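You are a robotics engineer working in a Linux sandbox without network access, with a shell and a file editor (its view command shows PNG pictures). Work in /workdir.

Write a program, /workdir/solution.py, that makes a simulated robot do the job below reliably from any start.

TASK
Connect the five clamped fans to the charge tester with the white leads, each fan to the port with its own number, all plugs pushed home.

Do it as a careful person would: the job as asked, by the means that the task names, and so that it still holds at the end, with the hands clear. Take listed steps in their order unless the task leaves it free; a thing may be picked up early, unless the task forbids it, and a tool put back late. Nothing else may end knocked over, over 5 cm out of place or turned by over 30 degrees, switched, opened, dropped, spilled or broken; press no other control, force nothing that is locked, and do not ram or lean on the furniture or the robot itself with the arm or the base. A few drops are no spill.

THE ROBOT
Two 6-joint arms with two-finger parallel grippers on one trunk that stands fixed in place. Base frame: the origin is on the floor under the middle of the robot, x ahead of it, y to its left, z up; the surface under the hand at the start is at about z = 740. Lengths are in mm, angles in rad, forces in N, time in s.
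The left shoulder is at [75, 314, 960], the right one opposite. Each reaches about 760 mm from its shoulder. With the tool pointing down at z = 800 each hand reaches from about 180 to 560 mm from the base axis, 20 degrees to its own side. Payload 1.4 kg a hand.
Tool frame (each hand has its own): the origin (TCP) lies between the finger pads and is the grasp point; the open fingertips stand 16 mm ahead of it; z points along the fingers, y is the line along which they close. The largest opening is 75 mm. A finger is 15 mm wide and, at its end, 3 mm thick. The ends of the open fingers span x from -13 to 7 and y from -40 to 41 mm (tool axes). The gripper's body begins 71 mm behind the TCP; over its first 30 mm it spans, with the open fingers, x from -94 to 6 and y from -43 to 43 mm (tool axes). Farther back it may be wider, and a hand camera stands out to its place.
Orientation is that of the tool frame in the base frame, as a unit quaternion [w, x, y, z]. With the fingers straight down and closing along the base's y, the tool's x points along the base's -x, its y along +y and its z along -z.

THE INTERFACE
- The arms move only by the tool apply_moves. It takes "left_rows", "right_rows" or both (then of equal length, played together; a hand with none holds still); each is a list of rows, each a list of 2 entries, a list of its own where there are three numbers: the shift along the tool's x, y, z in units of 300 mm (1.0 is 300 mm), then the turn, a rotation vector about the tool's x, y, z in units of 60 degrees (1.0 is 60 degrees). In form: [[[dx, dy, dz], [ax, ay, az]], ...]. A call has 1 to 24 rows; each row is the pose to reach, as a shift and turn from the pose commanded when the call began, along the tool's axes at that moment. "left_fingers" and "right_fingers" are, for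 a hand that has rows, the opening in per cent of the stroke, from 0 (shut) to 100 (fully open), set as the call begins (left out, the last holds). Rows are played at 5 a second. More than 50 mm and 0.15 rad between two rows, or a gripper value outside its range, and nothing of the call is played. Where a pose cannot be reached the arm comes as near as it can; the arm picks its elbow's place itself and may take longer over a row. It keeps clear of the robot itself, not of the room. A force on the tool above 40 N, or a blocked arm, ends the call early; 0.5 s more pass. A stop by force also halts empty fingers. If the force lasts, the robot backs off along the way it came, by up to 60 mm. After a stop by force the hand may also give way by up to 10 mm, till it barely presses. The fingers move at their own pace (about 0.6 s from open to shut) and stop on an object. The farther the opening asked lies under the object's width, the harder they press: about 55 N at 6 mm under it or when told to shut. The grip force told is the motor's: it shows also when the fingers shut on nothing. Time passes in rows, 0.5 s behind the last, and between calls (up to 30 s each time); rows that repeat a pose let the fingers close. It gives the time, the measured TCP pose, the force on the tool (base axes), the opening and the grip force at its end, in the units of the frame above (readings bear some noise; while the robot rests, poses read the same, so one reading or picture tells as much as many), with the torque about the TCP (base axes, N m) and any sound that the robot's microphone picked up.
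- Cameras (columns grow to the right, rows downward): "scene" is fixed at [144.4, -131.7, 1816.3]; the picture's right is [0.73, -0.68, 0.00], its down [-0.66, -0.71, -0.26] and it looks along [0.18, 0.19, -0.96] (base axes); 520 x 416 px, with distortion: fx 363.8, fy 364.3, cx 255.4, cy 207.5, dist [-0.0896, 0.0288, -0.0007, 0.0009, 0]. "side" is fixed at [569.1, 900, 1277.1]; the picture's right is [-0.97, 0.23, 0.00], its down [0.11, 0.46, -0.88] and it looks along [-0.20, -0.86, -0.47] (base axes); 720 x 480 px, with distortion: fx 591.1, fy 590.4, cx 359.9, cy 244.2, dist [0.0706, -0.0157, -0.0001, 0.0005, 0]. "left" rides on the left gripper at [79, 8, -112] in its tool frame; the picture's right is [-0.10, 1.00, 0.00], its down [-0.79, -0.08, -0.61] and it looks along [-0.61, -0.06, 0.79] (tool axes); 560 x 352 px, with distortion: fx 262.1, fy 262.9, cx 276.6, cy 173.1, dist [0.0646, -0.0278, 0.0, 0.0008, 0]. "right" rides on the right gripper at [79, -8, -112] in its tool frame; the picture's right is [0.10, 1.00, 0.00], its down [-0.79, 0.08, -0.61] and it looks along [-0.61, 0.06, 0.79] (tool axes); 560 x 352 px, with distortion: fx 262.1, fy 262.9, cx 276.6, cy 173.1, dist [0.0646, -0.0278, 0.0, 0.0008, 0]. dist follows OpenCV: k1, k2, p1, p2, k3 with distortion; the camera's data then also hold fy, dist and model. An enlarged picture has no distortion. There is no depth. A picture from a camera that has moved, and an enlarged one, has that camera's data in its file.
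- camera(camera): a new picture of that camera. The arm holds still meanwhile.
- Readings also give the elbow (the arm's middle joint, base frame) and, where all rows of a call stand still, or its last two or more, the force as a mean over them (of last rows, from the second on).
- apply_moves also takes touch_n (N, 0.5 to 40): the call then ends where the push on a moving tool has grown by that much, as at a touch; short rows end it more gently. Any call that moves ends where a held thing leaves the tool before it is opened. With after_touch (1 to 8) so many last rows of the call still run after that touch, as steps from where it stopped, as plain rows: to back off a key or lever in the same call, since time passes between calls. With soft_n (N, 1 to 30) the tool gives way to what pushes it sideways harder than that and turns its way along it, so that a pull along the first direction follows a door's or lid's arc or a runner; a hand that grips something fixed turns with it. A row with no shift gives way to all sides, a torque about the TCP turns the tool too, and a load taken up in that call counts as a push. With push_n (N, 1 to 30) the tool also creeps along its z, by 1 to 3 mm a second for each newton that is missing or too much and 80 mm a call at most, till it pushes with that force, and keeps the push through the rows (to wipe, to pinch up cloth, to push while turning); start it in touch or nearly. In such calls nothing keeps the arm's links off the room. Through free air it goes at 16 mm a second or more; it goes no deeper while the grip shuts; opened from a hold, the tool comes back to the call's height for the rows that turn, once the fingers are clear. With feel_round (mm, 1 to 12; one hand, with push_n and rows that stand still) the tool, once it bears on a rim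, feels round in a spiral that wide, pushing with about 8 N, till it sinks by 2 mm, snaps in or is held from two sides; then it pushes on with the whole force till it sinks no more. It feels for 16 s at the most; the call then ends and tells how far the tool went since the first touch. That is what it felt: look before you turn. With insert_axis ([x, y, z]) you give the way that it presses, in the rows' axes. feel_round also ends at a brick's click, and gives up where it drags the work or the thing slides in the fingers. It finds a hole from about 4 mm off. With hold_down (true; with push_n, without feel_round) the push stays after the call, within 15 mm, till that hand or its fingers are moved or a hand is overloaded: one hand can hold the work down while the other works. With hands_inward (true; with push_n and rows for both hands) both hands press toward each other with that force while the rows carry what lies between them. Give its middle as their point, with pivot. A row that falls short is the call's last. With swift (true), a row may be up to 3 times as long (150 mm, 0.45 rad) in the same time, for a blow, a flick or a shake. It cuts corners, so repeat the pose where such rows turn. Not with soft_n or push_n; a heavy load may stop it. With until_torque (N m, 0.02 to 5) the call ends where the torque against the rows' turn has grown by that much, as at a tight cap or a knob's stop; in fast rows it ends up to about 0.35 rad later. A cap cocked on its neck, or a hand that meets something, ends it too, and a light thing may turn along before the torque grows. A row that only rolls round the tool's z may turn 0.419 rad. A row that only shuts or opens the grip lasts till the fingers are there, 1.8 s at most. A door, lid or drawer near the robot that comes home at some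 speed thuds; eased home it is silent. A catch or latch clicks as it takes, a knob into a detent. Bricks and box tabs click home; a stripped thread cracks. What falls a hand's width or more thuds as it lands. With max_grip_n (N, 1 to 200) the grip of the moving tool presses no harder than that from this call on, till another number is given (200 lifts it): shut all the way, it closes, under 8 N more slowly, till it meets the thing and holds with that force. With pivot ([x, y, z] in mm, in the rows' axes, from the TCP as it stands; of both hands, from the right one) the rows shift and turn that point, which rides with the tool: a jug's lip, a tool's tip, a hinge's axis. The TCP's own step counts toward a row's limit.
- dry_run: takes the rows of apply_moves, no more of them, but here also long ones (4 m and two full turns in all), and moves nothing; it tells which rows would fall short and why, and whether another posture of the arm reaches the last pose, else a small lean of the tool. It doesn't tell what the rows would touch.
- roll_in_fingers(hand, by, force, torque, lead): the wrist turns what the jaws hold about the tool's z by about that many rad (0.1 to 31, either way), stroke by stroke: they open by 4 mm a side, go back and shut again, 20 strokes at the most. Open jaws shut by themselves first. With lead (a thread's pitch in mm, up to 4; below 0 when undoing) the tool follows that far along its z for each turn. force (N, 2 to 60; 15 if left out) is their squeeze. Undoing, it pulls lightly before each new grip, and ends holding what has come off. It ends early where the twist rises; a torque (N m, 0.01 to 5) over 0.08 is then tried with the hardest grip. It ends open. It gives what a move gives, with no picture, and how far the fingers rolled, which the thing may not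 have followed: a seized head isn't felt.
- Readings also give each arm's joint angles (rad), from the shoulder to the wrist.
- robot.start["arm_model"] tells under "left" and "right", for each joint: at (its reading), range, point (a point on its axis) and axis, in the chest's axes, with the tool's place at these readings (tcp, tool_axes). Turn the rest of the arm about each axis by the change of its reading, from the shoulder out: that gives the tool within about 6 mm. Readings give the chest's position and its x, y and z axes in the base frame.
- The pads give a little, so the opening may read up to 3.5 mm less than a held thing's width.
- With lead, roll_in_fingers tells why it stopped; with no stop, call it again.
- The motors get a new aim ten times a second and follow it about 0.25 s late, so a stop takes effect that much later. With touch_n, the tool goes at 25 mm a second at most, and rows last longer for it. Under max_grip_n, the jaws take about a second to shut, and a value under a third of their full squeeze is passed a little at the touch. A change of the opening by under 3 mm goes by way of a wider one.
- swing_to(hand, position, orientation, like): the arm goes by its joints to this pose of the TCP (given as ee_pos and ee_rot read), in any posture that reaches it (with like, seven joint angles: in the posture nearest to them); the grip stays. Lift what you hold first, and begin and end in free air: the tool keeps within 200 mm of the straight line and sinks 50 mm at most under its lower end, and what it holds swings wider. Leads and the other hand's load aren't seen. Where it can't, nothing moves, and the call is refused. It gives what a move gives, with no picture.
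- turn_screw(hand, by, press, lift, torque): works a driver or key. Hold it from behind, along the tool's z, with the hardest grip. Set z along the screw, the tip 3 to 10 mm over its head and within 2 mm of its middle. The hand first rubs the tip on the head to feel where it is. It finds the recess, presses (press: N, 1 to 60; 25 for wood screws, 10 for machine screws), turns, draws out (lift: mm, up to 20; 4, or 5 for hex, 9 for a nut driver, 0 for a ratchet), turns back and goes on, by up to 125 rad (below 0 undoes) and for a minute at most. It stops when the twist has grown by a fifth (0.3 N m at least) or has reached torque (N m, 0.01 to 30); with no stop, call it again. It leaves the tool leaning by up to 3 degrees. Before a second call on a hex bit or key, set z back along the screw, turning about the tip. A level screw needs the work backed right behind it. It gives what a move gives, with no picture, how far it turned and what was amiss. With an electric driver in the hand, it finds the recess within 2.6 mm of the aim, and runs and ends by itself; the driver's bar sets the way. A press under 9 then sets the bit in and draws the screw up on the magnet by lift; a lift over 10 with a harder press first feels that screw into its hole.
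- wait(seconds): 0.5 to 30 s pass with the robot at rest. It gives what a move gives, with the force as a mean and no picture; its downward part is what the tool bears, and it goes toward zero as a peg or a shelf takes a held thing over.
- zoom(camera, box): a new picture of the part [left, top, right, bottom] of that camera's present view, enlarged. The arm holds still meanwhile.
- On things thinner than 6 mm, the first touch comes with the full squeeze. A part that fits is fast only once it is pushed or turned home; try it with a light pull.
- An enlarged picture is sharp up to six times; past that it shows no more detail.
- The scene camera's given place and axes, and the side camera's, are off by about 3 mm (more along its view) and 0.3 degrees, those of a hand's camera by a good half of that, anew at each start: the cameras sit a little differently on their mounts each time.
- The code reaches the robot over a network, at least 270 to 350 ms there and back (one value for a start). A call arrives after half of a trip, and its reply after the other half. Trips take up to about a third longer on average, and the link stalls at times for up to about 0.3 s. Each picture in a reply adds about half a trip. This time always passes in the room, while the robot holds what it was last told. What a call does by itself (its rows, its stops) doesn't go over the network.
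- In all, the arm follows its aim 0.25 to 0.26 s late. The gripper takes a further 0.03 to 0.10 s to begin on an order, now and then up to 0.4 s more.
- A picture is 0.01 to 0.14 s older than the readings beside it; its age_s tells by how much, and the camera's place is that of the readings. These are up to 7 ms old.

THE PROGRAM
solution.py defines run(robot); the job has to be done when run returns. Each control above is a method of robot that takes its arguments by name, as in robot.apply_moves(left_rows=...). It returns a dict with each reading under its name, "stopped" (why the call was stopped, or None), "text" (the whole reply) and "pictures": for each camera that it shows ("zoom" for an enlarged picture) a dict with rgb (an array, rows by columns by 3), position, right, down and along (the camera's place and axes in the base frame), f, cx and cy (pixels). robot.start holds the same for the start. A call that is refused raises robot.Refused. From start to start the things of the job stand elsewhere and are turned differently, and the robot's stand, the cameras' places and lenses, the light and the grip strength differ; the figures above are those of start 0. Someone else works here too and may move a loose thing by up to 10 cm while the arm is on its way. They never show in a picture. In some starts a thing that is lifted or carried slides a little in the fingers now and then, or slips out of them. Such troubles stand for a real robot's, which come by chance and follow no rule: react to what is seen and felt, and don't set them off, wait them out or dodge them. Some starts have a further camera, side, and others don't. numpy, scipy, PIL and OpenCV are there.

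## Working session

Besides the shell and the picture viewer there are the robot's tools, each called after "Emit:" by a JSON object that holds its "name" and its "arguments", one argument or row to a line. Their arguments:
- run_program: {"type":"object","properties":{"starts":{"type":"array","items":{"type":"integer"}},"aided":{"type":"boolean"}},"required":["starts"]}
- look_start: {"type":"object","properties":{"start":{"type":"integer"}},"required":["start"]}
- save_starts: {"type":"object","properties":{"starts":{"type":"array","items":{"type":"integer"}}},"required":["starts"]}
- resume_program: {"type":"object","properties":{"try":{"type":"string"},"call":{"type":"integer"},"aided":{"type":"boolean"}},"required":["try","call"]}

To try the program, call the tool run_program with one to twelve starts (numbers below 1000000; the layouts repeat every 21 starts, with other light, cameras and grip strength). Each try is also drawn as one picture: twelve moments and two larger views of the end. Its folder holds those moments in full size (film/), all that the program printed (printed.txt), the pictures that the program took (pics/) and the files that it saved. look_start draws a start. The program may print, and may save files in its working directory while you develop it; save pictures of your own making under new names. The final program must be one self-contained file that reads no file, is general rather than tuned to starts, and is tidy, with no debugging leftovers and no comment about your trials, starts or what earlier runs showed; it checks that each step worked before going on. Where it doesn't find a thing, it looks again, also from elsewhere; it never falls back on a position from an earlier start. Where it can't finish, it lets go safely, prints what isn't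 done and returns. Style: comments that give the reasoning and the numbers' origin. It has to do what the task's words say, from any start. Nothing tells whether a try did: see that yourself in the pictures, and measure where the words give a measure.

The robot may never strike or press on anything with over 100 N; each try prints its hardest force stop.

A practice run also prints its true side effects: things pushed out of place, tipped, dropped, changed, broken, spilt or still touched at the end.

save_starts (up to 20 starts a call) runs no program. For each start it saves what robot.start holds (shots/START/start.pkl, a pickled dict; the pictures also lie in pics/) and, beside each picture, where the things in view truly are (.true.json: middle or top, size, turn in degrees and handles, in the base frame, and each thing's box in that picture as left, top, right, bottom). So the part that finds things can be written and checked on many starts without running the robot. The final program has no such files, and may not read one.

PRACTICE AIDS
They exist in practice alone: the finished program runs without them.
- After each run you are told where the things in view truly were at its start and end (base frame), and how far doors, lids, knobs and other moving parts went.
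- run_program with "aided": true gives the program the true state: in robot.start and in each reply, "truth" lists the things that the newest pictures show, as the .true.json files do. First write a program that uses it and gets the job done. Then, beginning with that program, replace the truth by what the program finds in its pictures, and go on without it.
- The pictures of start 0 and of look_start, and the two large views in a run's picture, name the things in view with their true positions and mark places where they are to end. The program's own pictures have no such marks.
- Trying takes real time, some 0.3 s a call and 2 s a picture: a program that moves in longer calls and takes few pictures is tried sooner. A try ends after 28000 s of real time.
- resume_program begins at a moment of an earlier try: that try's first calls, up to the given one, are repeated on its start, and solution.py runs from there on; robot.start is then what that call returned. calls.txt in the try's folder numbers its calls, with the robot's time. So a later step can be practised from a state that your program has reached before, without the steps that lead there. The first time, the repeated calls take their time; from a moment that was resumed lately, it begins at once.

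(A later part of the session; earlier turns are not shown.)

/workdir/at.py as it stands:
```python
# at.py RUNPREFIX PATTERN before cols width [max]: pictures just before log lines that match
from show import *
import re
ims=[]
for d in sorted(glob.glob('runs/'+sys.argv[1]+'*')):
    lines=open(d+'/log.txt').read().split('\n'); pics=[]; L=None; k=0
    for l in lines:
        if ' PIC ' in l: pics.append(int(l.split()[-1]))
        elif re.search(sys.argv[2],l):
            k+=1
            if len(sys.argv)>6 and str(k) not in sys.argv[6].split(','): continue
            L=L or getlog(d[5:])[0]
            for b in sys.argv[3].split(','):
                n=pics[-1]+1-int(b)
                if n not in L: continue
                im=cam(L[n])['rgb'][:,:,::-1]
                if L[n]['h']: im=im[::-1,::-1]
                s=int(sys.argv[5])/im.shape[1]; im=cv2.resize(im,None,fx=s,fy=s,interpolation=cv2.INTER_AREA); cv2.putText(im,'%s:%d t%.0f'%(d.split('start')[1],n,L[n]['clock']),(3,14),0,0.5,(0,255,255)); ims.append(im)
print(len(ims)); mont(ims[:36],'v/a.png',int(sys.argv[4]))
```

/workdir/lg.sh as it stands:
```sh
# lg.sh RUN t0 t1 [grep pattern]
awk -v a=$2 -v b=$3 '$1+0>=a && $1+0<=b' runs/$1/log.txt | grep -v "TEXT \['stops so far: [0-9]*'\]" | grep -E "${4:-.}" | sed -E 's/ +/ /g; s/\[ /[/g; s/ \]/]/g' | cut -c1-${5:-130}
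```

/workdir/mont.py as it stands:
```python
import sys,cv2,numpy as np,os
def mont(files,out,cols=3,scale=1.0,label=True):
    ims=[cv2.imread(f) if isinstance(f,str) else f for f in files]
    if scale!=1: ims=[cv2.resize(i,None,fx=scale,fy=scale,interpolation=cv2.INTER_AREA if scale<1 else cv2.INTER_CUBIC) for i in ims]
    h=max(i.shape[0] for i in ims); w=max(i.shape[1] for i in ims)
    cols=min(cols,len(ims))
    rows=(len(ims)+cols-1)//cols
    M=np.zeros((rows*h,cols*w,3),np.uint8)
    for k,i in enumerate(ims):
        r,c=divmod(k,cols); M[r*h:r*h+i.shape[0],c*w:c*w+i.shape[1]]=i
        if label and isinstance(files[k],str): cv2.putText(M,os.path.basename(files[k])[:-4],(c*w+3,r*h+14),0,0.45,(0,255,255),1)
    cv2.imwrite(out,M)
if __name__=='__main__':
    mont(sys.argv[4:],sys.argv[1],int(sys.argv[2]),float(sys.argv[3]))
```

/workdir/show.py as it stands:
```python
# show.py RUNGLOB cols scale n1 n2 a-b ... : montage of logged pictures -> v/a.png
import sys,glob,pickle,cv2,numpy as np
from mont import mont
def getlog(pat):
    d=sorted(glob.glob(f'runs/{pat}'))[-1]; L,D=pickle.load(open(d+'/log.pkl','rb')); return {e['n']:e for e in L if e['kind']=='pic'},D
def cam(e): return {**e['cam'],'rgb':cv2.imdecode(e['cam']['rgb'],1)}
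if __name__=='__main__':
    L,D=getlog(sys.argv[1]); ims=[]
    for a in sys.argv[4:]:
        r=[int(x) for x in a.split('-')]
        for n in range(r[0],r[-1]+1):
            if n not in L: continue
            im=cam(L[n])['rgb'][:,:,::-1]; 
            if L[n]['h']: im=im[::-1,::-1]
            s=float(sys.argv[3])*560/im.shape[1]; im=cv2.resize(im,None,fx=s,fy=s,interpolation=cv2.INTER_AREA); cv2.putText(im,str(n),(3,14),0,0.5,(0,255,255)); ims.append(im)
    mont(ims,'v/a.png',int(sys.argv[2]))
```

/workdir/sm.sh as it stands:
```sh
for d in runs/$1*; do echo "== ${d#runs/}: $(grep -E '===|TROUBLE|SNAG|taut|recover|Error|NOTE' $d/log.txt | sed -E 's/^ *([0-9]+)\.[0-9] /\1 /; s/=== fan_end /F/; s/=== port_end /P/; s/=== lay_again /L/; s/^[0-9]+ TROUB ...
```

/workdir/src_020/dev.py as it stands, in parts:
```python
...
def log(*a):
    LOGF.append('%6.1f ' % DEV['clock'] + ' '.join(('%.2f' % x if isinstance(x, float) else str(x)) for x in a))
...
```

Emit:
{"name": "run_program", "arguments": {
  "starts": [12,13,14,15,16,17,18,19,20,0,8,10]
}}

```text
start 12: the program ran to its end; ended at 1010 s after 475 calls; force stops 0; side effects: none; picture: runs/022_start12/film.png
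truly, at the start (base frame, mm): charging lead middle [283.0, 426.0, 742.0]; wide plug middle [378.0, 443.0, 744.0], turned -86.0 degrees; small plug middle [369.0, 401.0, 744.0], turned -93.0 degrees; charging lead middle [269.0, 356.0, 742.0]; wide plug middle [353.0, 316.0, 744.0], turned -128.0 degrees; small plug middle [328.0, 283.0, 744.0], turned -129.0 degrees; charging lead middle [403.0, 210.0, 742.0]; wide plug middle [472.0, 273.0, 744.0], turned -60.0 degrees; small plug middle [492.0, 237.0, 744.0], turned -60.0 degrees; charging lead middle [359.0, -257.0, 742.0]; wide plug middle [452.0, -256.0, 744.0], turned -103.0 degrees; small plug middle [442.0, -297.0, 744.0], turned -103.0 degrees; charging lead middle [460.0, -360.0, 742.0]; wide plug middle [552.0, -362.0, 744.0], turned -105.0 degrees; small plug middle [542.0, -403.0, 744.0], turned -105.0 degrees
truly, at the end (base frame, mm): charging lead middle [396.0, 71.0, 792.0]; wide plug middle [346.0, 110.0, 786.0], turned -90.0 degrees; small plug middle [513.0, 110.0, 791.0], turned -90.0 degrees; charging lead middle [396.0, 1.0, 791.0]; wide plug middle [346.0, 40.0, 786.0], turned -90.0 degrees; small plug middle [513.0, 40.0, 790.0], turned -90.0 degrees; charging lead middle [395.0, -69.0, 792.0]; wide plug middle [346.0, -30.0, 787.0], turned -90.0 degrees; small plug middle [513.0, -30.0, 790.0], turned -90.0 degrees; charging lead middle [394.0, -209.0, 809.0]; wide plug middle [346.0, -170.0, 786.0], turned -90.0 degrees; small plug middle [513.0, -170.0, 790.0], turned -90.0 degrees; charging lead middle [396.0, -139.0, 792.0]; wide plug middle [346.0, -100.0, 786.0], turned -90.0 degrees; small plug middle [513.0, -100.0, 790.0], turned -90.0 degrees
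fans [1, 2, 3, 4, 5] ports [1, 2, 3, 4, 5]

start 13: the program ran to its end; ended at 1747 s after 794 calls; force stops 0; side effects: none; picture: runs/022_start13/film.png
truly, at the start (base frame, mm): charging lead middle [488.0, 260.0, 742.0]; wide plug middle [571.0, 308.0, 744.0], turned -67.0 degrees; small plug middle [575.0, 272.0, 744.0], turned -67.0 degrees; charging lead middle [340.0, 264.0, 742.0]; wide plug middle [419.0, 313.0, 744.0], turned -71.0 degrees; small plug middle [432.0, 274.0, 744.0], turned -71.0 degrees; charging lead middle [516.0, 195.0, 742.0]; wide plug middle [606.0, 216.0, 744.0], turned -87.0 degrees; small plug middle [606.0, 175.0, 744.0], turned -89.0 degrees; charging lead middle [369.0, -286.0, 742.0]; wide plug middle [461.0, -296.0, 744.0], turned -109.0 degrees; small plug middle [447.0, -336.0, 744.0], turned -109.0 degrees; charging lead middle [408.0, -408.0, 742.0]; wide plug middle [501.0, -399.0, 744.0], turned -98.0 degrees; small plug middle [495.0, -441.0, 744.0], turned -98.0 degrees
truly, at the end (base frame, mm): charging lead middle [452.0, -74.0, 777.0]; wide plug middle [396.0, -30.0, 786.0], turned -90.0 degrees; small plug middle [567.0, -26.0, 748.0], turned -68.0 degrees; charging lead middle [445.0, 1.0, 791.0]; wide plug middle [396.0, 40.0, 786.0], turned -90.0 degrees; small plug middle [563.0, 40.0, 790.0], turned -90.0 degrees; charging lead middle [406.0, 134.0, 766.0]; wide plug middle [495.0, 160.0, 745.0], turned -92.0 degrees; small plug middle [466.0, 111.0, 749.0], turned -173.0 degrees; charging lead middle [459.0, -190.0, 778.0]; wide plug middle [396.0, -170.0, 786.0], turned -89.0 degrees; small plug middle [563.0, -170.0, 791.0], turned -90.0 degrees; charging lead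 middle [450.0, -135.0, 791.0]; wide plug middle [396.0, -100.0, 786.0], turned -90.0 degrees; small plug middle [563.0, -100.0, 790.0], turned -90.0 degrees
fans [2, 4, 5] ports [2, 3, 4, 5]

start 14: the program ran to its end; ended at 1505 s after 704 calls; force stops 0; side effects: none; picture: runs/022_start14/film.png
truly, at the start (base frame, mm): charging lead middle [461.0, 259.0, 742.0]; wide plug middle [552.0, 241.0, 744.0], turned -114.0 degrees; small plug middle [535.0, 203.0, 744.0], turned -114.0 degrees; charging lead middle [370.0, 285.0, 743.0]; wide plug middle [461.0, 267.0, 745.0], turned -113.0 degrees; small plug middle [443.0, 229.0, 744.0], turned -115.0 degrees; charging lead middle [324.0, 132.0, 743.0]; wide plug middle [409.0, 169.0, 744.0], turned -79.0 degrees; small plug middle [417.0, 128.0, 744.0], turned -79.0 degrees; charging lead middle [388.0, -334.0, 742.0]; wide plug middle [469.0, -287.0, 744.0], turned -73.0 degrees; small plug middle [481.0, -328.0, 744.0], turned -73.0 degrees; charging lead middle [433.0, -503.0, 742.0]; wide plug middle [496.0, -434.0, 744.0], turned -55.0 degrees; small plug middle [519.0, -469.0, 744.0], turned -55.0 degrees; label feeder middle [521.0, 760.0, 777.0], turned -90.0 degrees
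truly, at the end (base frame, mm): charging lead middle [396.0, 21.0, 789.0]; wide plug middle [346.0, 60.0, 786.0], turned -90.0 degrees; small plug middle [513.0, 60.0, 791.0], turned -90.0 degrees; charging lead middle [396.0, -49.0, 790.0]; wide plug middle [346.0, -10.0, 786.0], turned -90.0 degrees; small plug middle [513.0, -10.0, 790.0], turned -90.0 degrees; charging lead middle [395.0, -119.0, 792.0]; wide plug middle [346.0, -80.0, 786.0], turned -90.0 degrees; small plug middle [513.0, -80.0, 790.0], turned -90.0 degrees; charging lead middle [396.0, -261.0, 808.0]; wide plug middle [346.0, -220.0, 786.0], turned -90.0 degrees; small plug middle [513.0, -220.0, 790.0], turned -90.0 degrees; charging lead middle [395.0, -189.0, 792.0]; wide plug middle [346.0, -150.0, 786.0], turned -90.0 degrees; small plug middle [513.0, -150.0, 790.0], turned -90.0 degrees
fans [1, 2, 3, 4, 5] ports [1, 2, 3, 4, 5]

start 15: the program ran to its end; ended at 937 s after 468 calls; force stops 0; side effects: none; picture: runs/022_start15/film.png
truly, at the start (base frame, mm): charging lead middle [519.0, 406.0, 742.0]; wide plug middle [593.0, 462.0, 744.0], turned -66.0 degrees; small plug middle [610.0, 424.0, 744.0], turned -66.0 degrees; charging lead middle [315.0, 336.0, 742.0]; wide plug middle [406.0, 357.0, 744.0], turned -90.0 degrees; small plug middle [406.0, 315.0, 744.0], turned -90.0 degrees; charging lead middle [470.0, 241.0, 742.0]; wide plug middle [554.0, 255.0, 744.0], turned -96.0 degrees; small plug middle [549.0, 213.0, 744.0], turned -96.0 degrees; charging lead middle [423.0, -191.0, 742.0]; wide plug middle [485.0, -122.0, 744.0], turned -55.0 degrees; small plug middle [509.0, -156.0, 744.0], turned -55.0 degrees; charging lead middle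 [470.0, -261.0, 742.0]; wide plug middle [561.0, -280.0, 744.0], turned -115.0 degrees; small plug middle [544.0, -318.0, 744.0], turned -115.0 degrees
truly, at the end (base frame, mm): charging lead middle [445.0, 101.0, 792.0]; wide plug middle [396.0, 140.0, 786.0], turned -90.0 degrees; small plug middle [563.0, 140.0, 790.0], turned -90.0 degrees; charging lead middle [445.0, 171.0, 792.0]; wide plug middle [396.0, 210.0, 786.0], turned -90.0 degrees; small plug middle [563.0, 210.0, 791.0], turned -90.0 degrees; charging lead middle [445.0, 32.0, 797.0]; wide plug middle [396.0, 70.0, 786.0], turned -90.0 degrees; small plug middle [563.0, 70.0, 791.0], turned -90.0 degrees; charging lead middle [444.0, -108.0, 809.0]; wide plug middle [396.0, -70.0, 786.0], turned -89.0 degrees; small plug middle [563.0, -70.0, 790.0], turned -90.0 degrees; charging lead middle [446.0, -39.0, 791.0]; wide plug middle [396.0, 0.0, 786.0], turned -90.0 degrees; small plug middle [563.0, 0.0, 791.0], turned -90.0 degrees
fans [1, 2, 3, 4, 5] ports [1, 2, 3, 4, 5]

start 16: the program ran to its end; ended at 939 s after 454 calls; force stops 0; side effects: none; picture: runs/022_start16/film.png
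truly, at the start (base frame, mm): charging lead middle [472.0, 516.0, 742.0]; wide plug middle [565.0, 516.0, 744.0], turned -103.0 degrees; small plug middle [555.0, 475.0, 744.0], turned -103.0 degrees; charging lead middle [525.0, 436.0, 742.0]; wide plug middle [609.0, 395.0, 744.0], turned -129.0 degrees; small plug middle [582.0, 363.0, 744.0], turned -129.0 degrees; charging lead middle [467.0, 275.0, 742.0]; wide plug middle [553.0, 240.0, 744.0], turned -125.0 degrees; small plug middle [529.0, 206.0, 744.0], turned -125.0 degrees; charging lead middle [425.0, -224.0, 742.0]; wide plug middle [489.0, -156.0, 745.0], turned -56.0 degrees; small plug middle [512.0, -191.0, 744.0], turned -56.0 degrees; charging lead middle [559.0, -152.0, 742.0]; wide plug middle [647.0, -144.0, 744.0], turned -99.0 degrees; small plug middle [640.0, -185.0, 744.0], turned -99.0 degrees
truly, at the end (base frame, mm): charging lead middle [445.0, 171.0, 792.0]; wide plug middle [396.0, 210.0, 786.0], turned -90.0 degrees; small plug middle [563.0, 210.0, 791.0], turned -90.0 degrees; charging lead middle [446.0, 101.0, 792.0]; wide plug middle [396.0, 140.0, 786.0], turned -89.0 degrees; small plug middle [563.0, 140.0, 790.0], turned -90.0 degrees; charging lead middle [445.0, 31.0, 792.0]; wide plug middle [395.0, 70.0, 786.0], turned -90.0 degrees; small plug middle [563.0, 70.0, 791.0], turned -90.0 degrees; charging lead middle [447.0, -110.0, 812.0]; wide plug middle [396.0, -70.0, 786.0], turned -90.0 degrees; small plug middle [563.0, -70.0, 790.0], turned -90.0 degrees; charging lead middle [446.0, -41.0, 794.0]; wide plug middle [396.0, 0.0, 786.0], turned -90.0 degrees; small plug middle [563.0, 0.0, 790.0], turned -90.0 degrees
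fans [1, 2, 3, 4, 5] ports [1, 2, 3, 4, 5]

start 17: the program ran to its end; ended at 986 s after 468 calls; force stops 0; side effects: none; picture: runs/022_start17/film.png
truly, at the start (base frame, mm): charging lead middle [419.0, 371.0, 742.0]; wide plug middle [491.0, 423.0, 744.0], turned -58.0 degrees; small plug middle [513.0, 388.0, 744.0], turned -58.0 degrees; charging lead middle [274.0, 307.0, 742.0]; wide plug middle [364.0, 331.0, 744.0], turned -88.0 degrees; small plug middle [365.0, 289.0, 744.0], turned -88.0 degrees; charging lead middle [461.0, 272.0, 742.0]; wide plug middle [544.0, 231.0, 744.0], turned -129.0 degrees; small plug middle [518.0, 199.0, 744.0], turned -129.0 degrees; charging lead middle [424.0, -175.0, 742.0]; wide plug middle [502.0, -218.0, 744.0], turned -124.0 degrees; small plug middle [478.0, -252.0, 744.0], turned -124.0 degrees; charging lead middle [397.0, -324.0, 742.0]; wide plug middle [486.0, -297.0, 744.0], turned -86.0 degrees; small plug middle [489.0, -339.0, 744.0], turned -86.0 degrees
truly, at the end (base frame, mm): charging lead middle [393.0, 4.0, 794.0]; wide plug middle [346.0, 40.0, 786.0], turned -90.0 degrees; small plug middle [513.0, 40.0, 791.0], turned -90.0 degrees; charging lead middle [395.0, 71.0, 792.0]; wide plug middle [346.0, 110.0, 786.0], turned -90.0 degrees; small plug middle [513.0, 110.0, 790.0], turned -90.0 degrees; charging lead middle [396.0, -69.0, 791.0]; wide plug middle [346.0, -30.0, 786.0], turned -90.0 degrees; small plug middle [513.0, -30.0, 791.0], turned -90.0 degrees; charging lead middle [391.0, -208.0, 810.0]; wide plug middle [346.0, -170.0, 786.0], turned -90.0 degrees; small plug middle [513.0, -170.0, 790.0], turned -90.0 degrees; charging lead middle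 [396.0, -139.0, 792.0]; wide plug middle [346.0, -100.0, 786.0], turned -90.0 degrees; small plug middle [513.0, -100.0, 790.0], turned -90.0 degrees
fans [1, 2, 3, 4, 5] ports [1, 2, 3, 4, 5]

start 18: the program ran to its end; ended at 1276 s after 598 calls; force stops 0; side effects: none; picture: runs/022_start18/film.png
truly, at the start (base frame, mm): charging lead middle [478.0, 309.0, 746.0]; wide plug middle [553.0, 362.0, 744.0], turned -70.0 degrees; small plug middle [567.0, 323.0, 744.0], turned -70.0 degrees; charging lead middle [352.0, 301.0, 742.0]; wide plug middle [439.0, 332.0, 744.0], turned -84.0 degrees; small plug middle [444.0, 290.0, 744.0], turned -84.0 degrees; charging lead middle [503.0, 233.0, 742.0]; wide plug middle [589.0, 200.0, 744.0], turned -124.0 degrees; small plug middle [566.0, 165.0, 744.0], turned -124.0 degrees; charging lead middle [452.0, -278.0, 742.0]; wide plug middle [546.0, -259.0, 744.0], turned -106.0 degrees; small plug middle [534.0, -299.0, 744.0], turned -106.0 degrees; charging lead middle [295.0, -469.0, 742.0]; wide plug middle [383.0, -438.0, 744.0], turned -84.0 degrees; small plug middle [387.0, -480.0, 744.0], turned -84.0 degrees
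truly, at the end (base frame, mm): charging lead middle [448.0, 21.0, 796.0]; wide plug middle [396.0, 60.0, 786.0], turned 90.0 degrees; small plug middle [559.0, 61.0, 791.0], turned 87.0 degrees; charging lead middle [446.0, -48.0, 790.0]; wide plug middle [396.0, -10.0, 786.0], turned -90.0 degrees; small plug middle [563.0, -10.0, 790.0], turned -90.0 degrees; charging lead middle [445.0, -118.0, 792.0]; wide plug middle [395.0, -80.0, 786.0], turned -90.0 degrees; small plug middle [563.0, -80.0, 790.0], turned -90.0 degrees; charging lead middle [452.0, -264.0, 806.0]; wide plug middle [396.0, -220.0, 786.0], turned -89.0 degrees; small plug middle [563.0, -220.0, 790.0], turned -90.0 degrees; charging lead middle [446.0, -190.0, 792.0]; wide plug middle [396.0, -150.0, 786.0], turned -90.0 degrees; small plug middle [563.0, -150.0, 791.0], turned -90.0 degrees
fans [1, 2, 3, 4, 5] ports [1, 2, 3, 4, 5]

start 19: the program ran to its end; ended at 1739 s after 758 calls; force stops 0; side effects: none; picture: runs/022_start19/film.png
truly, at the start (base frame, mm): charging lead middle [325.0, 310.0, 742.0]; wide plug middle [404.0, 359.0, 744.0], turned -71.0 degrees; small plug middle [417.0, 319.0, 744.0], turned -71.0 degrees; charging lead middle [566.0, 191.0, 742.0]; wide plug middle [631.0, 201.0, 744.0], turned -56.0 degrees; small plug middle [654.0, 166.0, 744.0], turned -56.0 degrees; charging lead middle [448.0, 135.0, 742.0]; wide plug middle [530.0, 179.0, 744.0], turned -75.0 degrees; small plug middle [541.0, 139.0, 744.0], turned -75.0 degrees; charging lead middle [365.0, -363.0, 742.0]; wide plug middle [446.0, -317.0, 744.0], turned -74.0 degrees; small plug middle [457.0, -358.0, 744.0], turned -74.0 degrees; charging lead middle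 [502.0, -383.0, 742.0]; wide plug middle [594.0, -358.0, 744.0], turned -94.0 degrees; small plug middle [591.0, -400.0, 744.0], turned -94.0 degrees
truly, at the end (base frame, mm): charging lead middle [325.0, 310.0, 742.0]; wide plug middle [404.0, 359.0, 744.0], turned -71.0 degrees; small plug middle [417.0, 319.0, 744.0], turned -71.0 degrees; charging lead middle [566.0, 191.0, 742.0]; wide plug middle [631.0, 201.0, 744.0], turned -56.0 degrees; small plug middle [654.0, 166.0, 744.0], turned -56.0 degrees; charging lead middle [448.0, 135.0, 742.0]; wide plug middle [530.0, 179.0, 744.0], turned -75.0 degrees; small plug middle [541.0, 139.0, 744.0], turned -75.0 degrees; charging lead middle [408.0, -153.0, 777.0]; wide plug middle [480.0, -101.0, 751.0], turned -71.0 degrees; small plug middle [498.0, -160.0, 751.0], turned -77.0 degrees; charging lead middle [512.0, -72.0, 777.0]; wide plug middle [441.0, -108.0, 753.0], turned -36.0 degrees; small plug middle [606.0, -119.0, 809.0], turned 52.0 degrees
fans [] ports []

start 20: the program ran to its end; ended at 1609 s after 762 calls; force stops 1, the hardest at 40 N; side effects: none; picture: runs/022_start20/film.png
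truly, at the start (base frame, mm): charging lead middle [404.0, 376.0, 742.0]; wide plug middle [488.0, 417.0, 744.0], turned -77.0 degrees; small plug middle [497.0, 376.0, 744.0], turned -77.0 degrees; charging lead middle [523.0, 320.0, 742.0]; wide plug middle [615.0, 303.0, 744.0], turned -114.0 degrees; small plug middle [598.0, 264.0, 744.0], turned -114.0 degrees; charging lead middle [386.0, 178.0, 742.0]; wide plug middle [474.0, 207.0, 744.0], turned -85.0 degrees; small plug middle [478.0, 165.0, 744.0], turned -85.0 degrees; charging lead middle [411.0, -351.0, 742.0]; wide plug middle [502.0, -329.0, 744.0], turned -89.0 degrees; small plug middle [502.0, -371.0, 744.0], turned -89.0 degrees; charging lead middle [530.0, -399.0, 742.0]; wide plug middle [609.0, -347.0, 744.0], turned -72.0 degrees; small plug middle [621.0, -387.0, 744.0], turned -72.0 degrees
truly, at the end (base frame, mm): charging lead middle [495.0, 21.0, 792.0]; wide plug middle [446.0, 60.0, 786.0], turned -90.0 degrees; small plug middle [613.0, 60.0, 790.0], turned -90.0 degrees; charging lead middle [494.0, -49.0, 792.0]; wide plug middle [446.0, -10.0, 786.0], turned -90.0 degrees; small plug middle [613.0, -10.0, 791.0], turned -89.0 degrees; charging lead middle [456.0, -97.0, 777.0]; wide plug middle [503.0, -21.0, 754.0], turned -59.0 degrees; small plug middle [550.0, -85.0, 750.0], turned -62.0 degrees; charging lead middle [496.0, -261.0, 809.0]; wide plug middle [446.0, -220.0, 786.0], turned -90.0 degrees; small plug middle [613.0, -220.0, 790.0], turned -90.0 degrees; charging lead middle [497.0, -190.0, 791.0]; wide plug middle [446.0, -150.0, 786.0], turned -90.0 degrees; small plug middle [613.0, -150.0, 790.0], turned -90.0 degrees
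fans [1, 2, 4, 5] ports [1, 2, 4, 5]

start 0: the program ran to its end; ended at 985 s after 476 calls; force stops 0; side effects: none; picture: runs/022_start0/film.png
truly, at the start (base frame, mm): charging lead middle [543.0, 265.0, 742.0]; wide plug middle [603.0, 335.0, 744.0], turned -54.0 degrees; small plug middle [628.0, 301.0, 744.0], turned -54.0 degrees; charging lead middle [449.0, 347.0, 742.0]; wide plug middle [538.0, 374.0, 744.0], turned -86.0 degrees; small plug middle [541.0, 332.0, 744.0], turned -86.0 degrees; charging lead middle [355.0, 238.0, 742.0]; wide plug middle [424.0, 300.0, 744.0], turned -61.0 degrees; small plug middle [444.0, 263.0, 744.0], turned -61.0 degrees; charging lead middle [437.0, -157.0, 757.0]; wide plug middle [464.0, -85.0, 744.0], turned -104.0 degrees; small plug middle [455.0, -125.0, 745.0], turned -104.0 degrees; charging lead middle [521.0, -167.0, 742.0]; wide plug middle [610.0, -195.0, 744.0], turned -121.0 degrees; small plug middle [588.0, -231.0, 744.0], turned -121.0 degrees
truly, at the end (base frame, mm): charging lead middle [446.0, 121.0, 792.0]; wide plug middle [396.0, 160.0, 786.0], turned -90.0 degrees; small plug middle [563.0, 160.0, 791.0], turned -90.0 degrees; charging lead middle [445.0, 51.0, 792.0]; wide plug middle [396.0, 90.0, 786.0], turned -90.0 degrees; small plug middle [563.0, 90.0, 791.0], turned -90.0 degrees; charging lead middle [445.0, -19.0, 793.0]; wide plug middle [396.0, 20.0, 787.0], turned -90.0 degrees; small plug middle [563.0, 20.0, 791.0], turned -90.0 degrees; charging lead middle [458.0, -144.0, 776.0]; wide plug middle [396.0, -120.0, 786.0], turned -90.0 degrees; small plug middle [563.0, -120.0, 791.0], turned -90.0 degrees; charging lead middle [446.0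, -89.0, 792.0]; wide plug middle [396.0, -50.0, 786.0], turned -90.0 degrees; small plug middle [563.0, -50.0, 791.0], turned -90.0 degrees
fans [1, 2, 3, 4, 5] ports [1, 2, 3, 4, 5]

start 8: the program ran to its end; ended at 1118 s after 527 calls; force stops 0; side effects: none; picture: runs/022_start8/film.png
truly, at the start (base frame, mm): charging lead middle [479.0, 475.0, 742.0]; wide plug middle [572.0, 485.0, 744.0], turned -97.0 degrees; small plug middle [566.0, 443.0, 744.0], turned -97.0 degrees; charging lead middle [464.0, 414.0, 742.0]; wide plug middle [552.0, 386.0, 744.0], turned -121.0 degrees; small plug middle [530.0, 350.0, 744.0], turned -121.0 degrees; charging lead middle [431.0, 216.0, 742.0]; wide plug middle [503.0, 177.0, 744.0], turned -112.0 degrees; small plug middle [487.0, 138.0, 744.0], turned -112.0 degrees; charging lead middle [289.0, -289.0, 742.0]; wide plug middle [360.0, -228.0, 744.0], turned -62.0 degrees; small plug middle [379.0, -265.0, 744.0], turned -62.0 degrees; charging lead middle [556.0, -339.0, 742.0]; wide plug middle [619.0, -271.0, 744.0], turned -55.0 degrees; small plug middle [642.0, -305.0, 744.0], turned -55.0 degrees
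truly, at the end (base frame, mm): charging lead middle [445.0, 121.0, 792.0]; wide plug middle [396.0, 160.0, 786.0], turned -90.0 degrees; small plug middle [563.0, 160.0, 791.0], turned -90.0 degrees; charging lead middle [445.0, 51.0, 792.0]; wide plug middle [396.0, 90.0, 786.0], turned -90.0 degrees; small plug middle [563.0, 90.0, 790.0], turned -90.0 degrees; charging lead middle [443.0, -10.0, 792.0]; wide plug middle [396.0, 20.0, 786.0], turned -90.0 degrees; small plug middle [563.0, 20.0, 790.0], turned -90.0 degrees; charging lead middle [446.0, -89.0, 792.0]; wide plug middle [396.0, -50.0, 786.0], turned -90.0 degrees; small plug middle [563.0, -50.0, 790.0], turned -90.0 degrees; charging lead middle [445.0, -159.0, 810.0]; wide plug middle [396.0, -120.0, 786.0], turned -90.0 degrees; small plug middle [563.0, -120.0, 790.0], turned -90.0 degrees
fans [1, 2, 3, 4, 5] ports [1, 2, 3, 4, 5]

start 10: the program ran to its end; ended at 1148 s after 783 calls; force stops 0; side effects: none; picture: runs/022_start10/film.png
truly, at the start (base frame, mm): charging lead middle [259.0, 510.0, 742.0]; wide plug middle [351.0, 499.0, 744.0], turned -110.0 degrees; small plug middle [337.0, 459.0, 744.0], turned -110.0 degrees; charging lead middle [487.0, 235.0, 742.0]; wide plug middle [562.0, 290.0, 744.0], turned -67.0 degrees; small plug middle [579.0, 251.0, 744.0], turned -67.0 degrees; charging lead middle [403.0, 185.0, 742.0]; wide plug middle [461.0, 171.0, 744.0], turned -73.0 degrees; small plug middle [473.0, 131.0, 744.0], turned -73.0 degrees; charging lead middle [257.0, -197.0, 742.0]; wide plug middle [346.0, -226.0, 744.0], turned -121.0 degrees; small plug middle [324.0, -262.0, 744.0], turned -121.0 degrees; charging lead middle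 [517.0, -307.0, 742.0]; wide plug middle [581.0, -240.0, 744.0], turned -57.0 degrees; small plug middle [604.0, -275.0, 744.0], turned -57.0 degrees
truly, at the end (base frame, mm): charging lead middle [259.0, 510.0, 742.0]; wide plug middle [351.0, 499.0, 744.0], turned -110.0 degrees; small plug middle [337.0, 459.0, 744.0], turned -110.0 degrees; charging lead middle [487.0, 235.0, 742.0]; wide plug middle [562.0, 290.0, 744.0], turned -67.0 degrees; small plug middle [579.0, 251.0, 744.0], turned -67.0 degrees; charging lead middle [384.0, 141.0, 792.0]; wide plug middle [346.0, 160.0, 786.0], turned 90.0 degrees; small plug middle [513.0, 160.0, 790.0], turned -90.0 degrees; charging lead middle [255.0, -202.0, 742.0]; wide plug middle [346.0, -226.0, 744.0], turned -121.0 degrees; small plug middle [321.0, -267.0, 744.0], turned -119.0 degrees; charging lead middle [394.0, -158.0, 808.0]; wide plug middle [346.0, -120.0, 786.0], turned -89.0 degrees; small plug middle [513.0, -120.0, 790.0], turned -90.0 degrees
fans [1, 5] ports [1, 5]
```

```bash
cd /workdir; sh sm.sh 022 44
```

```text
== 022_start0: 5 F5;98 P5;!wide plug is not where it was seen;120 P5;236 F4;326 P4;409 F3;541 P3;621 F2;710 P2;787 F1;870 P1;
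== 022_start10: 7 F5;111 P5;203 F4;!a pose was out of reach;250 recover a pose was out of reach;254 recover a pose was out of reach;258 recover a pose was out of reach;258 F4;!a pose was out of reach;264 recover a pose was out of reach;268 recover a pose was out of reach;272 recover a pose was out of reach;272 F4;!a pose was out of reach;278 recover a pose was out of reach;282 recover a pose was out of reach;286 recover a pose was out of reach;286 F4;!a pose was out of reach;291 recover a pose was out of reach;295 recover a pose was out of reach;299 recover a pose was out of reach;299 F4;!a pose was out of reach;305 recover a pose was out of reach;309 recover a pose was out of reach;313 recover a pose was out of reach;313 F4;!a pose was out of reach;319 recover a pose was out of reach;323 recover a pose was out of reach;327 recover a pose was out of reach;327 F4;!a pose was out of reach;332 recover a pose was out of reach;336 recover a pose was out of reach;340 recover a pose was out of reach;340 F4;!a pose was out of reach;346 recover a pose was out of reach;350 recover a pose was out of reach;354 recover a pose was out of reach;354 F4;!a pose was out of reach;359 recover a pose was out of reach;363 recover a pose was out of reach;367 recover a pose was out of reach;367 F4;!a pose was out of reach;373 recover a pose was out of reach;377 recover a pose was out of reach;381 recover a pose was out of reach;381 F4;!a pose was out of reach;386 recover a pose was out of reach;390 recover a pose was out of reach;394 recover a pose was out of reach;394 F4;!a pose was out of reach;400 recover a pose was out of reach;404 recover a pose was out of reach;408 recover a pose was out of reach;408 F4;!a pose was out of reach;413 recover a pose was out of reach;417 recover a pose was out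 of reach;421 recover a pose was out of reach;421 F4;!a pose was out of reach;427 recover a pose was out of reach;431 recover a pose was out of reach;435 recover a pose was out of reach;435 F4;!a pose was out of reach;440 recover a pose was out of reach;445 recover a pose was out of reach;449 recover a pose was out of reach;449 F4;!a pose was out of reach;454 recover a pose was out of reach;458 recover a pose was out of reach;462 recover a pose was out of reach;462 F3;!a pose was out of reach;468 recover a pose was out of reach;472 recover a pose was out of reach;476 recover a pose was out of reach;476 F3;!a pose was out of reach;481 recover a pose was out of reach;485 recover a pose was out of reach;489 recover a pose was out of reach;489 F3;!a pose was out of reach;495 recover a pose was out of reach;499 recover a pose was out of reach;503 recover a pose was out of reach;503 F3;!a pose was out of reach;509 recover a pose was out of reach;513 recover a pose was out of reach;517 recover a pose was out of reach;517 F3;!a pose was out of reach;522 recover a pose was out of reach;526 recover a pose was out of reach;530 recover a pose was out of reach;530 F3;!a pose was out of reach;536 recover a pose was out of reach;540 recover a pose was out of reach;544 recover a pose was out of reach;544 F3;!a pose was out of reach;549 recover a pose was out of reach;553 recover a pose was out of reach;557 recover a pose was out of reach;557 F3;!a pose was out of reach;563 recover a pose was out of reach;567 recover a pose was out of reach;571 recover a pose was out of reach;571 F3;!a pose was out of reach;576 recover a pose was out of reach;580 recover a pose was out of reach;584 recover a pose was out of reach;584 F3;!a pose was out of reach;590 recover a pose was out of reach;594 recover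 a pose was out of reach;598 recover a pose was out of reach;598 F3;!a pose was out of reach;603 recover a pose was out of reach;607 recover a pose was out of reach;611 recover a pose was out of reach;611 F3;!a pose was out of reach;617 recover a pose was out of reach;621 recover a pose was out of reach;625 recover a pose was out of reach;625 F3;!a pose was out of reach;630 recover a pose was out of reach;634 recover a pose was out of reach;638 recover a pose was out of reach;638 F3;!a pose was out of reach;644 recover a pose was out of reach;648 recover a pose was out of reach;652 recover a pose was out of reach;652 F3;!a pose was out of reach;657 recover a pose was out of reach;661 recover a pose was out of reach;665 recover a pose was out of reach;665 F3;!a pose was out of reach;671 recover a pose was out of reach;675 recover a pose was out of reach;679 recover a pose was out of reach;679 F2;!a pose was out of reach;684 recover a pose was out of reach;688 recover a pose was out of reach;692 recover a pose was out of reach;692 F2;!a pose was out of reach;698 recover a pose was out of reach;702 recover a pose was out of reach;706 recover a pose was out of reach;706 F2;!a pose was out of reach;711 recover a pose was out of reach;715 recover a pose was out of reach;719 recover a pose was out of reach;719 F2;!a pose was out of reach;725 recover a pose was out of reach;729 recover a pose was out of reach;733 recover a pose was out of reach;733 F2;!a pose was out of reach;738 recover a pose was out of reach;742 recover a pose was out of reach;746 recover a pose was out of reach;746 F2;!a pose was out of reach;752 recover a pose was out of reach;756 recover a pose was out of reach;760 recover a pose was out of reach;760 F2;!a pose was out of reach;765 recover a pose was out of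 reach;769 recover a pose was out of reach;773 recover a pose was out of reach;773 F2;!a pose was out of reach;779 recover a pose was out of reach;783 recover a pose was out of reach;787 recover a pose was out of reach;787 F2;!a pose was out of reach;792 recover a pose was out of reach;796 recover a pose was out of reach;800 recover a pose was out of reach;800 F2;!a pose was out of reach;806 recover a pose was out of reach;810 recover a pose was out of reach;814 recover a pose was out of reach;814 F2;!a pose was out of reach;819 recover a pose was out of reach;823 recover a pose was out of reach;827 recover a pose was out of reach;827 F2;!a pose was out of reach;833 recover a pose was out of reach;837 recover a pose was out of reach;841 recover a pose was out of reach;841 F2;!a pose was out of reach;846 recover a pose was out of reach;850 recover a pose was out of reach;854 recover a pose was out of reach;854 F2;!a pose was out of reach;860 recover a pose was out of reach;864 recover a pose was out of reach;868 recover a pose was out of reach;868 F2;!a pose was out of reach;873 recover a pose was out of reach;877 recover a pose was out of reach;881 recover a pose was out of reach;881 F2;!a pose was out of reach;887 recover a pose was out of reach;891 recover a pose was out of reach;895 recover a pose was out of reach;895 F1;!a pose was out of reach;900 recover a pose was out of reach;904 recover a pose was out of reach;908 recover a pose was out of reach;908 F1;!a pose was out of reach;914 recover a pose was out of reach;918 recover a pose was out of reach;922 recover a pose was out of reach;922 F1;1028 P1;
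== 022_start12: 7 F5;125 P5;215 F4;308 P4;396 F3;513 P3;597 F2;697 P2;782 F1;887 P1;
== 022_start13: 6 F5;121 P5;!fingers do not get down beside the wide plu;170 P5;!fingers cannot get at the wide plug;194 L5;281 P5;370 F4;461 P4;!stopped in row 18 (right hand): the held th;509 P4;!wide plug of lead 4 is not in sight;533 L4;617 P4;706 F3;!fingers do not get down beside the small pl;783 F3;797 NOTE shape small(203.0 247.7 -28.3|h12 p;837 NOTE not square;848 F3;911 NOTE not square;922 F3;999 NOTE not square;1020 F3;!fingers cannot get at the small plug;1050 F3;!fingers cannot get at the small plug;1075 F3;!something is in the way of the hand;1124 F3;!fingers cannot get at the small plug;1149 F3;!fingers cannot get at the wide plug;1179 F3;!fingers cannot get at the small plug;1204 F3;1318 P3;1409 F2;1518 P2;1608 F1;1706 NOTE not square;1717 NOTE pop;1725 NOTE socket empty 3;
== 022_start14: 5 F5;117 P5;211 F4;311 P4;402 F3;522 P3;606 F2;!small plug is not where it was seen;632 F2;646 NOTE shape small(122.7 350.5 -31.4|h-22 ;694 NOTE not square;704 F2;759 NOTE not square;770 F2;826 NOTE not square;836 F2;923 P2;1008 F1;!stopped in row 12 (left hand): the arm was ;1034 F1;!a pose was out of reach;1063 F1;1129 NOTE not square;1139 F1;1198 NOTE not square;1208 F1;1262 NOTE not square;1273 F1;1363 P1;
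== 022_start15: 5 F5;113 P5;198 F4;282 P4;361 F3;470 P3;547 F2;!small plug is not where it was seen;569 F2;650 P2;735 F1;825 P1;
== 022_start16: 5 F5;111 P5;200 F4;285 P4;378 F3;491 P3;568 F2;656 P2;737 F1;825 P1;
== 022_start17: 6 F5;117 P5;202 F4;291 P4;377 F3;495 P3;589 F2;676 P2;759 F1;857 P1;
== 022_start18: 6 F5;110 P5;196 F4;295 P4;379 F3;406 NOTE shares [90.1 0. 0. 92.9 85.7];501 P3;595 F2;687 P2;!something is in the way of the hand;720 P2;!wide plug is no longer under the hand;751 L2;833 P2;914 F1;973 NOTE not square;992 F1;1086 P1;1118 NOTE not square;1133 P1;
== 022_start19: 5 F5;110 P5;193 F4;207 NOTE shape small(53.9 -240.0 -31.6|h15 p;246 NOTE not square;257 NOTE pop;260 NOTE port empty 5;260 NOTE socket empty 5;260 F5;315 NOTE not square;325 F5;379 NOTE not square;389 F5;441 NOTE not square;452 F5;504 NOTE not square;514 F5;585 NOTE not square;595 F5;647 NOTE not square;657 F5;715 NOTE not square;725 F5;783 NOTE not square;793 F5;847 NOTE not square;858 F5;910 NOTE not square;920 F5;977 NOTE not square;988 F5;1065 NOTE not square;1076 F5;1138 NOTE not square;1148 F5;1204 NOTE not square;1214 F4;1229 NOTE shape small(47.5 -26.4 -29.6|h104 ;!fingers cannot get at the wide plug;1237 F4;1252 NOTE shape small(47.7 -27.0 -29.6|h104 ;!fingers cannot get at the wide plug;1261 F4;1316 NOTE not square;1327 F4;1380 NOTE not square;1390 F4;1443 NOTE not square;1454 F4;1526 NOTE not square;1537 F4;1590 NOTE not square;1600 F4;1657 NOTE not square;1668 F4;1722 NOTE not square;
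== 022_start20: 6 F5;123 P5;212 F4;301 P4;385 F3;!wide plug is not where it was seen;415 F3;442 NOTE shares [77.8 87.9 80.7 83. 0. ];500 NOTE not square;510 F3;!fingers cannot get at the small plug;537 F3;!fingers cannot get at the small plug;565 F3;618 NOTE not square;629 F3;683 NOTE not square;694 F3;714 NOTE shares [ 0. 87.9 62.4 81.9 0. ];734 NOTE shares [88.1 58.2 70.3 81.7 0. ];755 NOTE shares [88.1 61. 81.8 0. 71.2];!left camera does not show the tester clearl;761 F3;783 NOTE shares [ 0. 83.1 59.1 82.7 0. ];802 NOTE shares [89.9 0. 59.2 87.5 56.1];822 NOTE shares [90. 77.8 76.6 0. 67.8];!left camera does not show the tester clearl;829 F3;849 NOTE shares [74.1 87.5 70. 73.6 0. ];868 NOTE shares [91.1 0. 73.4 87.3 75.2];!fingers cannot get at the small plug;894 F3;!fingers cannot get at the small plug;917 F3;971 NOTE not square;982 F3;1049 NOTE not square;1062 F3;!stopped in row 7 (right hand): the force on;1106 F3;!a pose was out of reach;1126 F3;1149 NOTE shares [72. 86. 81.8 79.9 0. ];!fingers cannot get at the small plug;1168 F3;!fingers cannot get at the wide plug;1198 F2;!fingers cannot get at the wide plug;1228 F2;1317 P2;1405 F1;1496 P1;
== 022_start8: 8 F5;117 P5;206 F4;316 P4;399 F3;631 P3;720 F2;816 P2;895 F1;!small plug is not where it was seen;917 F1;1001 P1;
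```

```bash
cd /workdir; cat > sm.sh <<'E'
for d in runs/$1*; do echo "== ${d#runs/*start}: $(grep -E '===|TROUBLE|SNAG|taut|Error|NOTE' $d/log.txt | sed -E 's/^ *([0-9]+)\.[0-9] /\1 /; s/=== fan_end /F/; s/=== port_end /P/; s/=== lay_again /L/; s/^[0-9]+ TROUBLE (the )?/!/; s/^[0-9]+ NOTE /*/; s/ +/ /g' | cut -c1-${2:-36} | tr '\n' ';' | cut -c1-${3:-900})"; done
E
sh lg.sh 022_start19 193 445 'scan|take|identify|===|gripped|pop' 230; python3 at.py 022_start19 ' take ' 1 4 470 5,7,9,11,13,15,17,19
```

```text
 193.2 === fan_end 4
 197.8 scan [105. -45.] [wide(236.8 284.2 -31.4|h33 p0 r0|1.00), wide(135.0 262.0 -31.6|h15 p0 r1|0.97), small(259.1 247.4 -28.6|h31 p-0 r-44|0.75), small(53.9 -240.0 -31.6|h15 p-0 r1|0.90), small(146.9 221.0 -31.7|h15 p0 r1|1.00)
 203.1 scan (100, -190) [wide(50.3 -238.0 -32.1|h16 p0 r-2|0.92), wide(63.0 -277.0 -27.8|h15 p1 r88|0.95)]
 207.7 scan [53.9 -240. -31.6] [wide(50.3 -236.9 -31.1|h16 p0 r-0|1.00), small(63.0 -277.5 -31.8|h16 p0 r-1|1.00)]
 207.7 identify 1.00 wide(50.0 -236.8 -29.8|h16 p1 r1|1.00) 0.96 wide(49.8 -236.9 -28.3|h17 p-15 r2|1.00) 0.95 wide(49.5 -236.9 -27.0|h16 p6 r-42|0.99)
 207.7 take wide(50.0 -236.8 -29.8|h16 p1 r1|1.00) (False, 34, 1, 32.2)
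 216.1 take wide(51.1 -237.0 -29.6|h16 p0 r0|1.00) (False, 34, 1, 32.2)
 223.6 gripped 15.00
 229.4 TEXT ['heard: pop']
 232.3 TEXT ['heard: pop']
 257.0 NOTE pop
 260.4 === fan_end 5
 264.8 scan [105. -115.] [wide(111.3 -23.1 -30.8|h-18 p-1 r-0|0.97), small(102.1 -76.4 -30.9|h-25 p0 r0|0.94), small(47.7 -23.5 -29.7|h104 p2 r85|0.97)]
 269.1 scan (100, -190) [wide(111.5 -20.7 -31.6|h-22 p-2 r1|0.97), small(100.5 -75.4 -28.5|h-19 p-23 r-1|1.00), wide(46.1 -22.2 -27.9|h-77 p-4 r88|0.86)]
 274.2 scan [102.1 -76.4 -30.9] [wide(110.9 -23.2 -32.2|h-13 p-1 r1|0.93), small(99.9 -77.1 -27.4|h-18 p-22 r-1|1.00)]
 274.2 identify 0.98 small(99.6 -76.8 -25.7|h-18 p-24 r0|1.00) 0.83 small(100.6 -77.1 -26.8|h-19 p-1 r0|0.83) 0.77 small(100.4 -77.0 -28.5|h-18 p-0 r-45|0.81)
 274.2 take small(99.6 -76.8 -25.7|h-18 p-24 r0|1.00) (False, 34, 1, 28.6)
 282.4 take small(99.1 -74.3 -26.8|h-18 p-24 r0|0.98) (False, 34, 1, 28.6)
 293.3 gripped 11.20
 325.6 === fan_end 5
 329.2 scan [105. -115.] [wide(80.0 -96.3 -25.9|h25 p-22 r-2|1.00), small(104.9 -146.7 -31.0|h27 p0 r0|0.96), wide(45.1 -26.9 -22.6|h-71 p-22 r-90|0.99)]
 333.7 scan (100, -190) [wide(80.2 -95.0 -26.0|h23 p-23 r-3|0.98), small(103.7 -145.4 -28.0|h20 p-22 r1|1.00), small(46.3 -16.3 -31.9|h-79 p-1 r-0|0.84)]
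 339.0 scan [103.7 -145.4 -28.] [wide(79.5 -97.4 -25.6|h23 p-23 r-3|1.00), small(102.6 -147.9 -27.1|h20 p-22 r2|1.00), small(147.9 219.7 -31.8|h14 p-0 r-0|0.97), wide(46.0 -23.1 -28.5|h-75 p-0 r-82|0.87)]
 339.0 identify 0.98 small(102.0 -147.8 -25.5|h20 p-27 r1|1.00) 0.81 small(103.5 -147.2 -28.8|h20 p-1 r-4|0.81) 0.74 small(102.9 -147.4 -29.5|h20 p-2 r46|0.78)
 339.0 take small(102.0 -147.8 -25.5|h20 p-27 r1|1.00) (False, 34, 1, 28.6)
 348.7 take small(102.3 -145.9 -25.9|h21 p-27 r0|0.90) (False, 34, 1, 28.6)
 356.8 gripped 11.20
 389.3 === fan_end 5
 393.1 scan [105. -115.] [wide(85.6 -90.8 -26.4|h27 p-22 r-1|1.00), small(105.2 -147.6 -28.3|h20 p-22 r2|0.98), small(48.2 -25.6 -29.8|h-76 p0 r-86|0.83)]
 397.5 scan (100, -190) [wide(85.6 -89.6 -26.7|h27 p-23 r-1|0.91), small(105.9 -146.3 -27.9|h19 p-22 r1|1.00), wide(45.8 -21.3 -27.6|h-77 p-3 r87|0.82)]
 402.4 scan [105.9 -146.3 -27.9] [wide(85.2 -90.1 -26.0|h27 p-23 r-1|0.98), small(105.1 -146.6 -27.3|h19 p-22 r-0|0.98), small(147.3 223.6 -31.6|h15 p0 r-0|0.95), wide(44.8 -25.8 -22.6|h-72 p-22 r89|1.00)]
 402.4 identify 0.98 small(104.2 -146.6 -25.7|h20 p-28 r1|1.00) 0.67 small(105.1 -146.1 -28.7|h20 p-6 r-43|0.73) 0.67 small(103.8 -146.7 -27.3|h20 p-18 r48|0.73)
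 402.4 take small(104.2 -146.6 -25.7|h20 p-28 r1|1.00) (False, 34, 1, 28.6)
 411.3 take small(103.8 -145.4 -26.0|h20 p-28 r0|0.90) (False, 34, 1, 28.6)
 419.4 gripped 11.20
8
```

View /workdir/v/a.png

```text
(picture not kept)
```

```bash
cd /workdir; sh lg.sh 022_start19 207 240 ' go |PIC|pop' 130; python3 show.py 022_start19 3 0.9 32 34 36 38 39 40
```

```text
 207.7 go r [73.6 -234.7 56.8] err [0.2 -0.3 -0.5] [0.1 -0.6 -0.5] F [0.5 -0.4 1.1] w 30.40 
 207.7 PIC 34
 207.7 PIC 35
 213.6 go r [36.9 -240.7 45.] err [-0. -0.7 -1.2] [-0.1 -0. -0.3] F [-0.1 0.8 0.4] w 32.50 
 216.1 go r [36.9 -240.7 11.7] err [0.7 -0.7 0.5] [-0.1 -0.2 -0.3] F [-0.8 0.4 0.8] w 32.50 
 216.1 PIC 36
 218.9 go r [38. -240.8 -7.2] err [-1.1 2.6 0.1] [0.5 0.2 0.2] F [0.5 0.1 1.2] w 32.50 
 218.9 PIC 37
 221.4 go r [38.1 -240.7 -18.6] err [0.5 1.3 1.] [0.4 -0.2 0.2] F [-0.7 0.5 2.4] w 32.50 
 221.4 PIC 38
 226.8 go r [40.8 -240.6 130.] err [0.3 12.6 -3.2] [2.1 0.4 2.4] F [5.6 1.9 -4.9] w 15.00 
 229.4 TEXT ['heard: pop']
 229.4 go r [40.8 -240.6 200.] err [-24.6 12.2 -38.7] [2.7 9. 1.5] F [1.5 4.2 -6.6] w 15.00 
 232.3 TEXT ['heard: pop']
 232.3 go r [40.8 -240.6 260.] err [-1.1 -4.5 6.5] [-0.3 -1.1 -1.1] F [0.3 -4.8 -1.4] w 15.00 
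 234.7 go r [40.8 -240.6 320.] err [-3.4 -1.2 -1.9] [0. 0.6 -0.3] F [0.1 -0.1 -1.8] w 15.00 
 237.2 go r [40.8 -240.6 375.] err [1. 0.4 -5.2] [0.2 0.7 -0.] F [-0.8 0.1 -2.] w 15.00 
```

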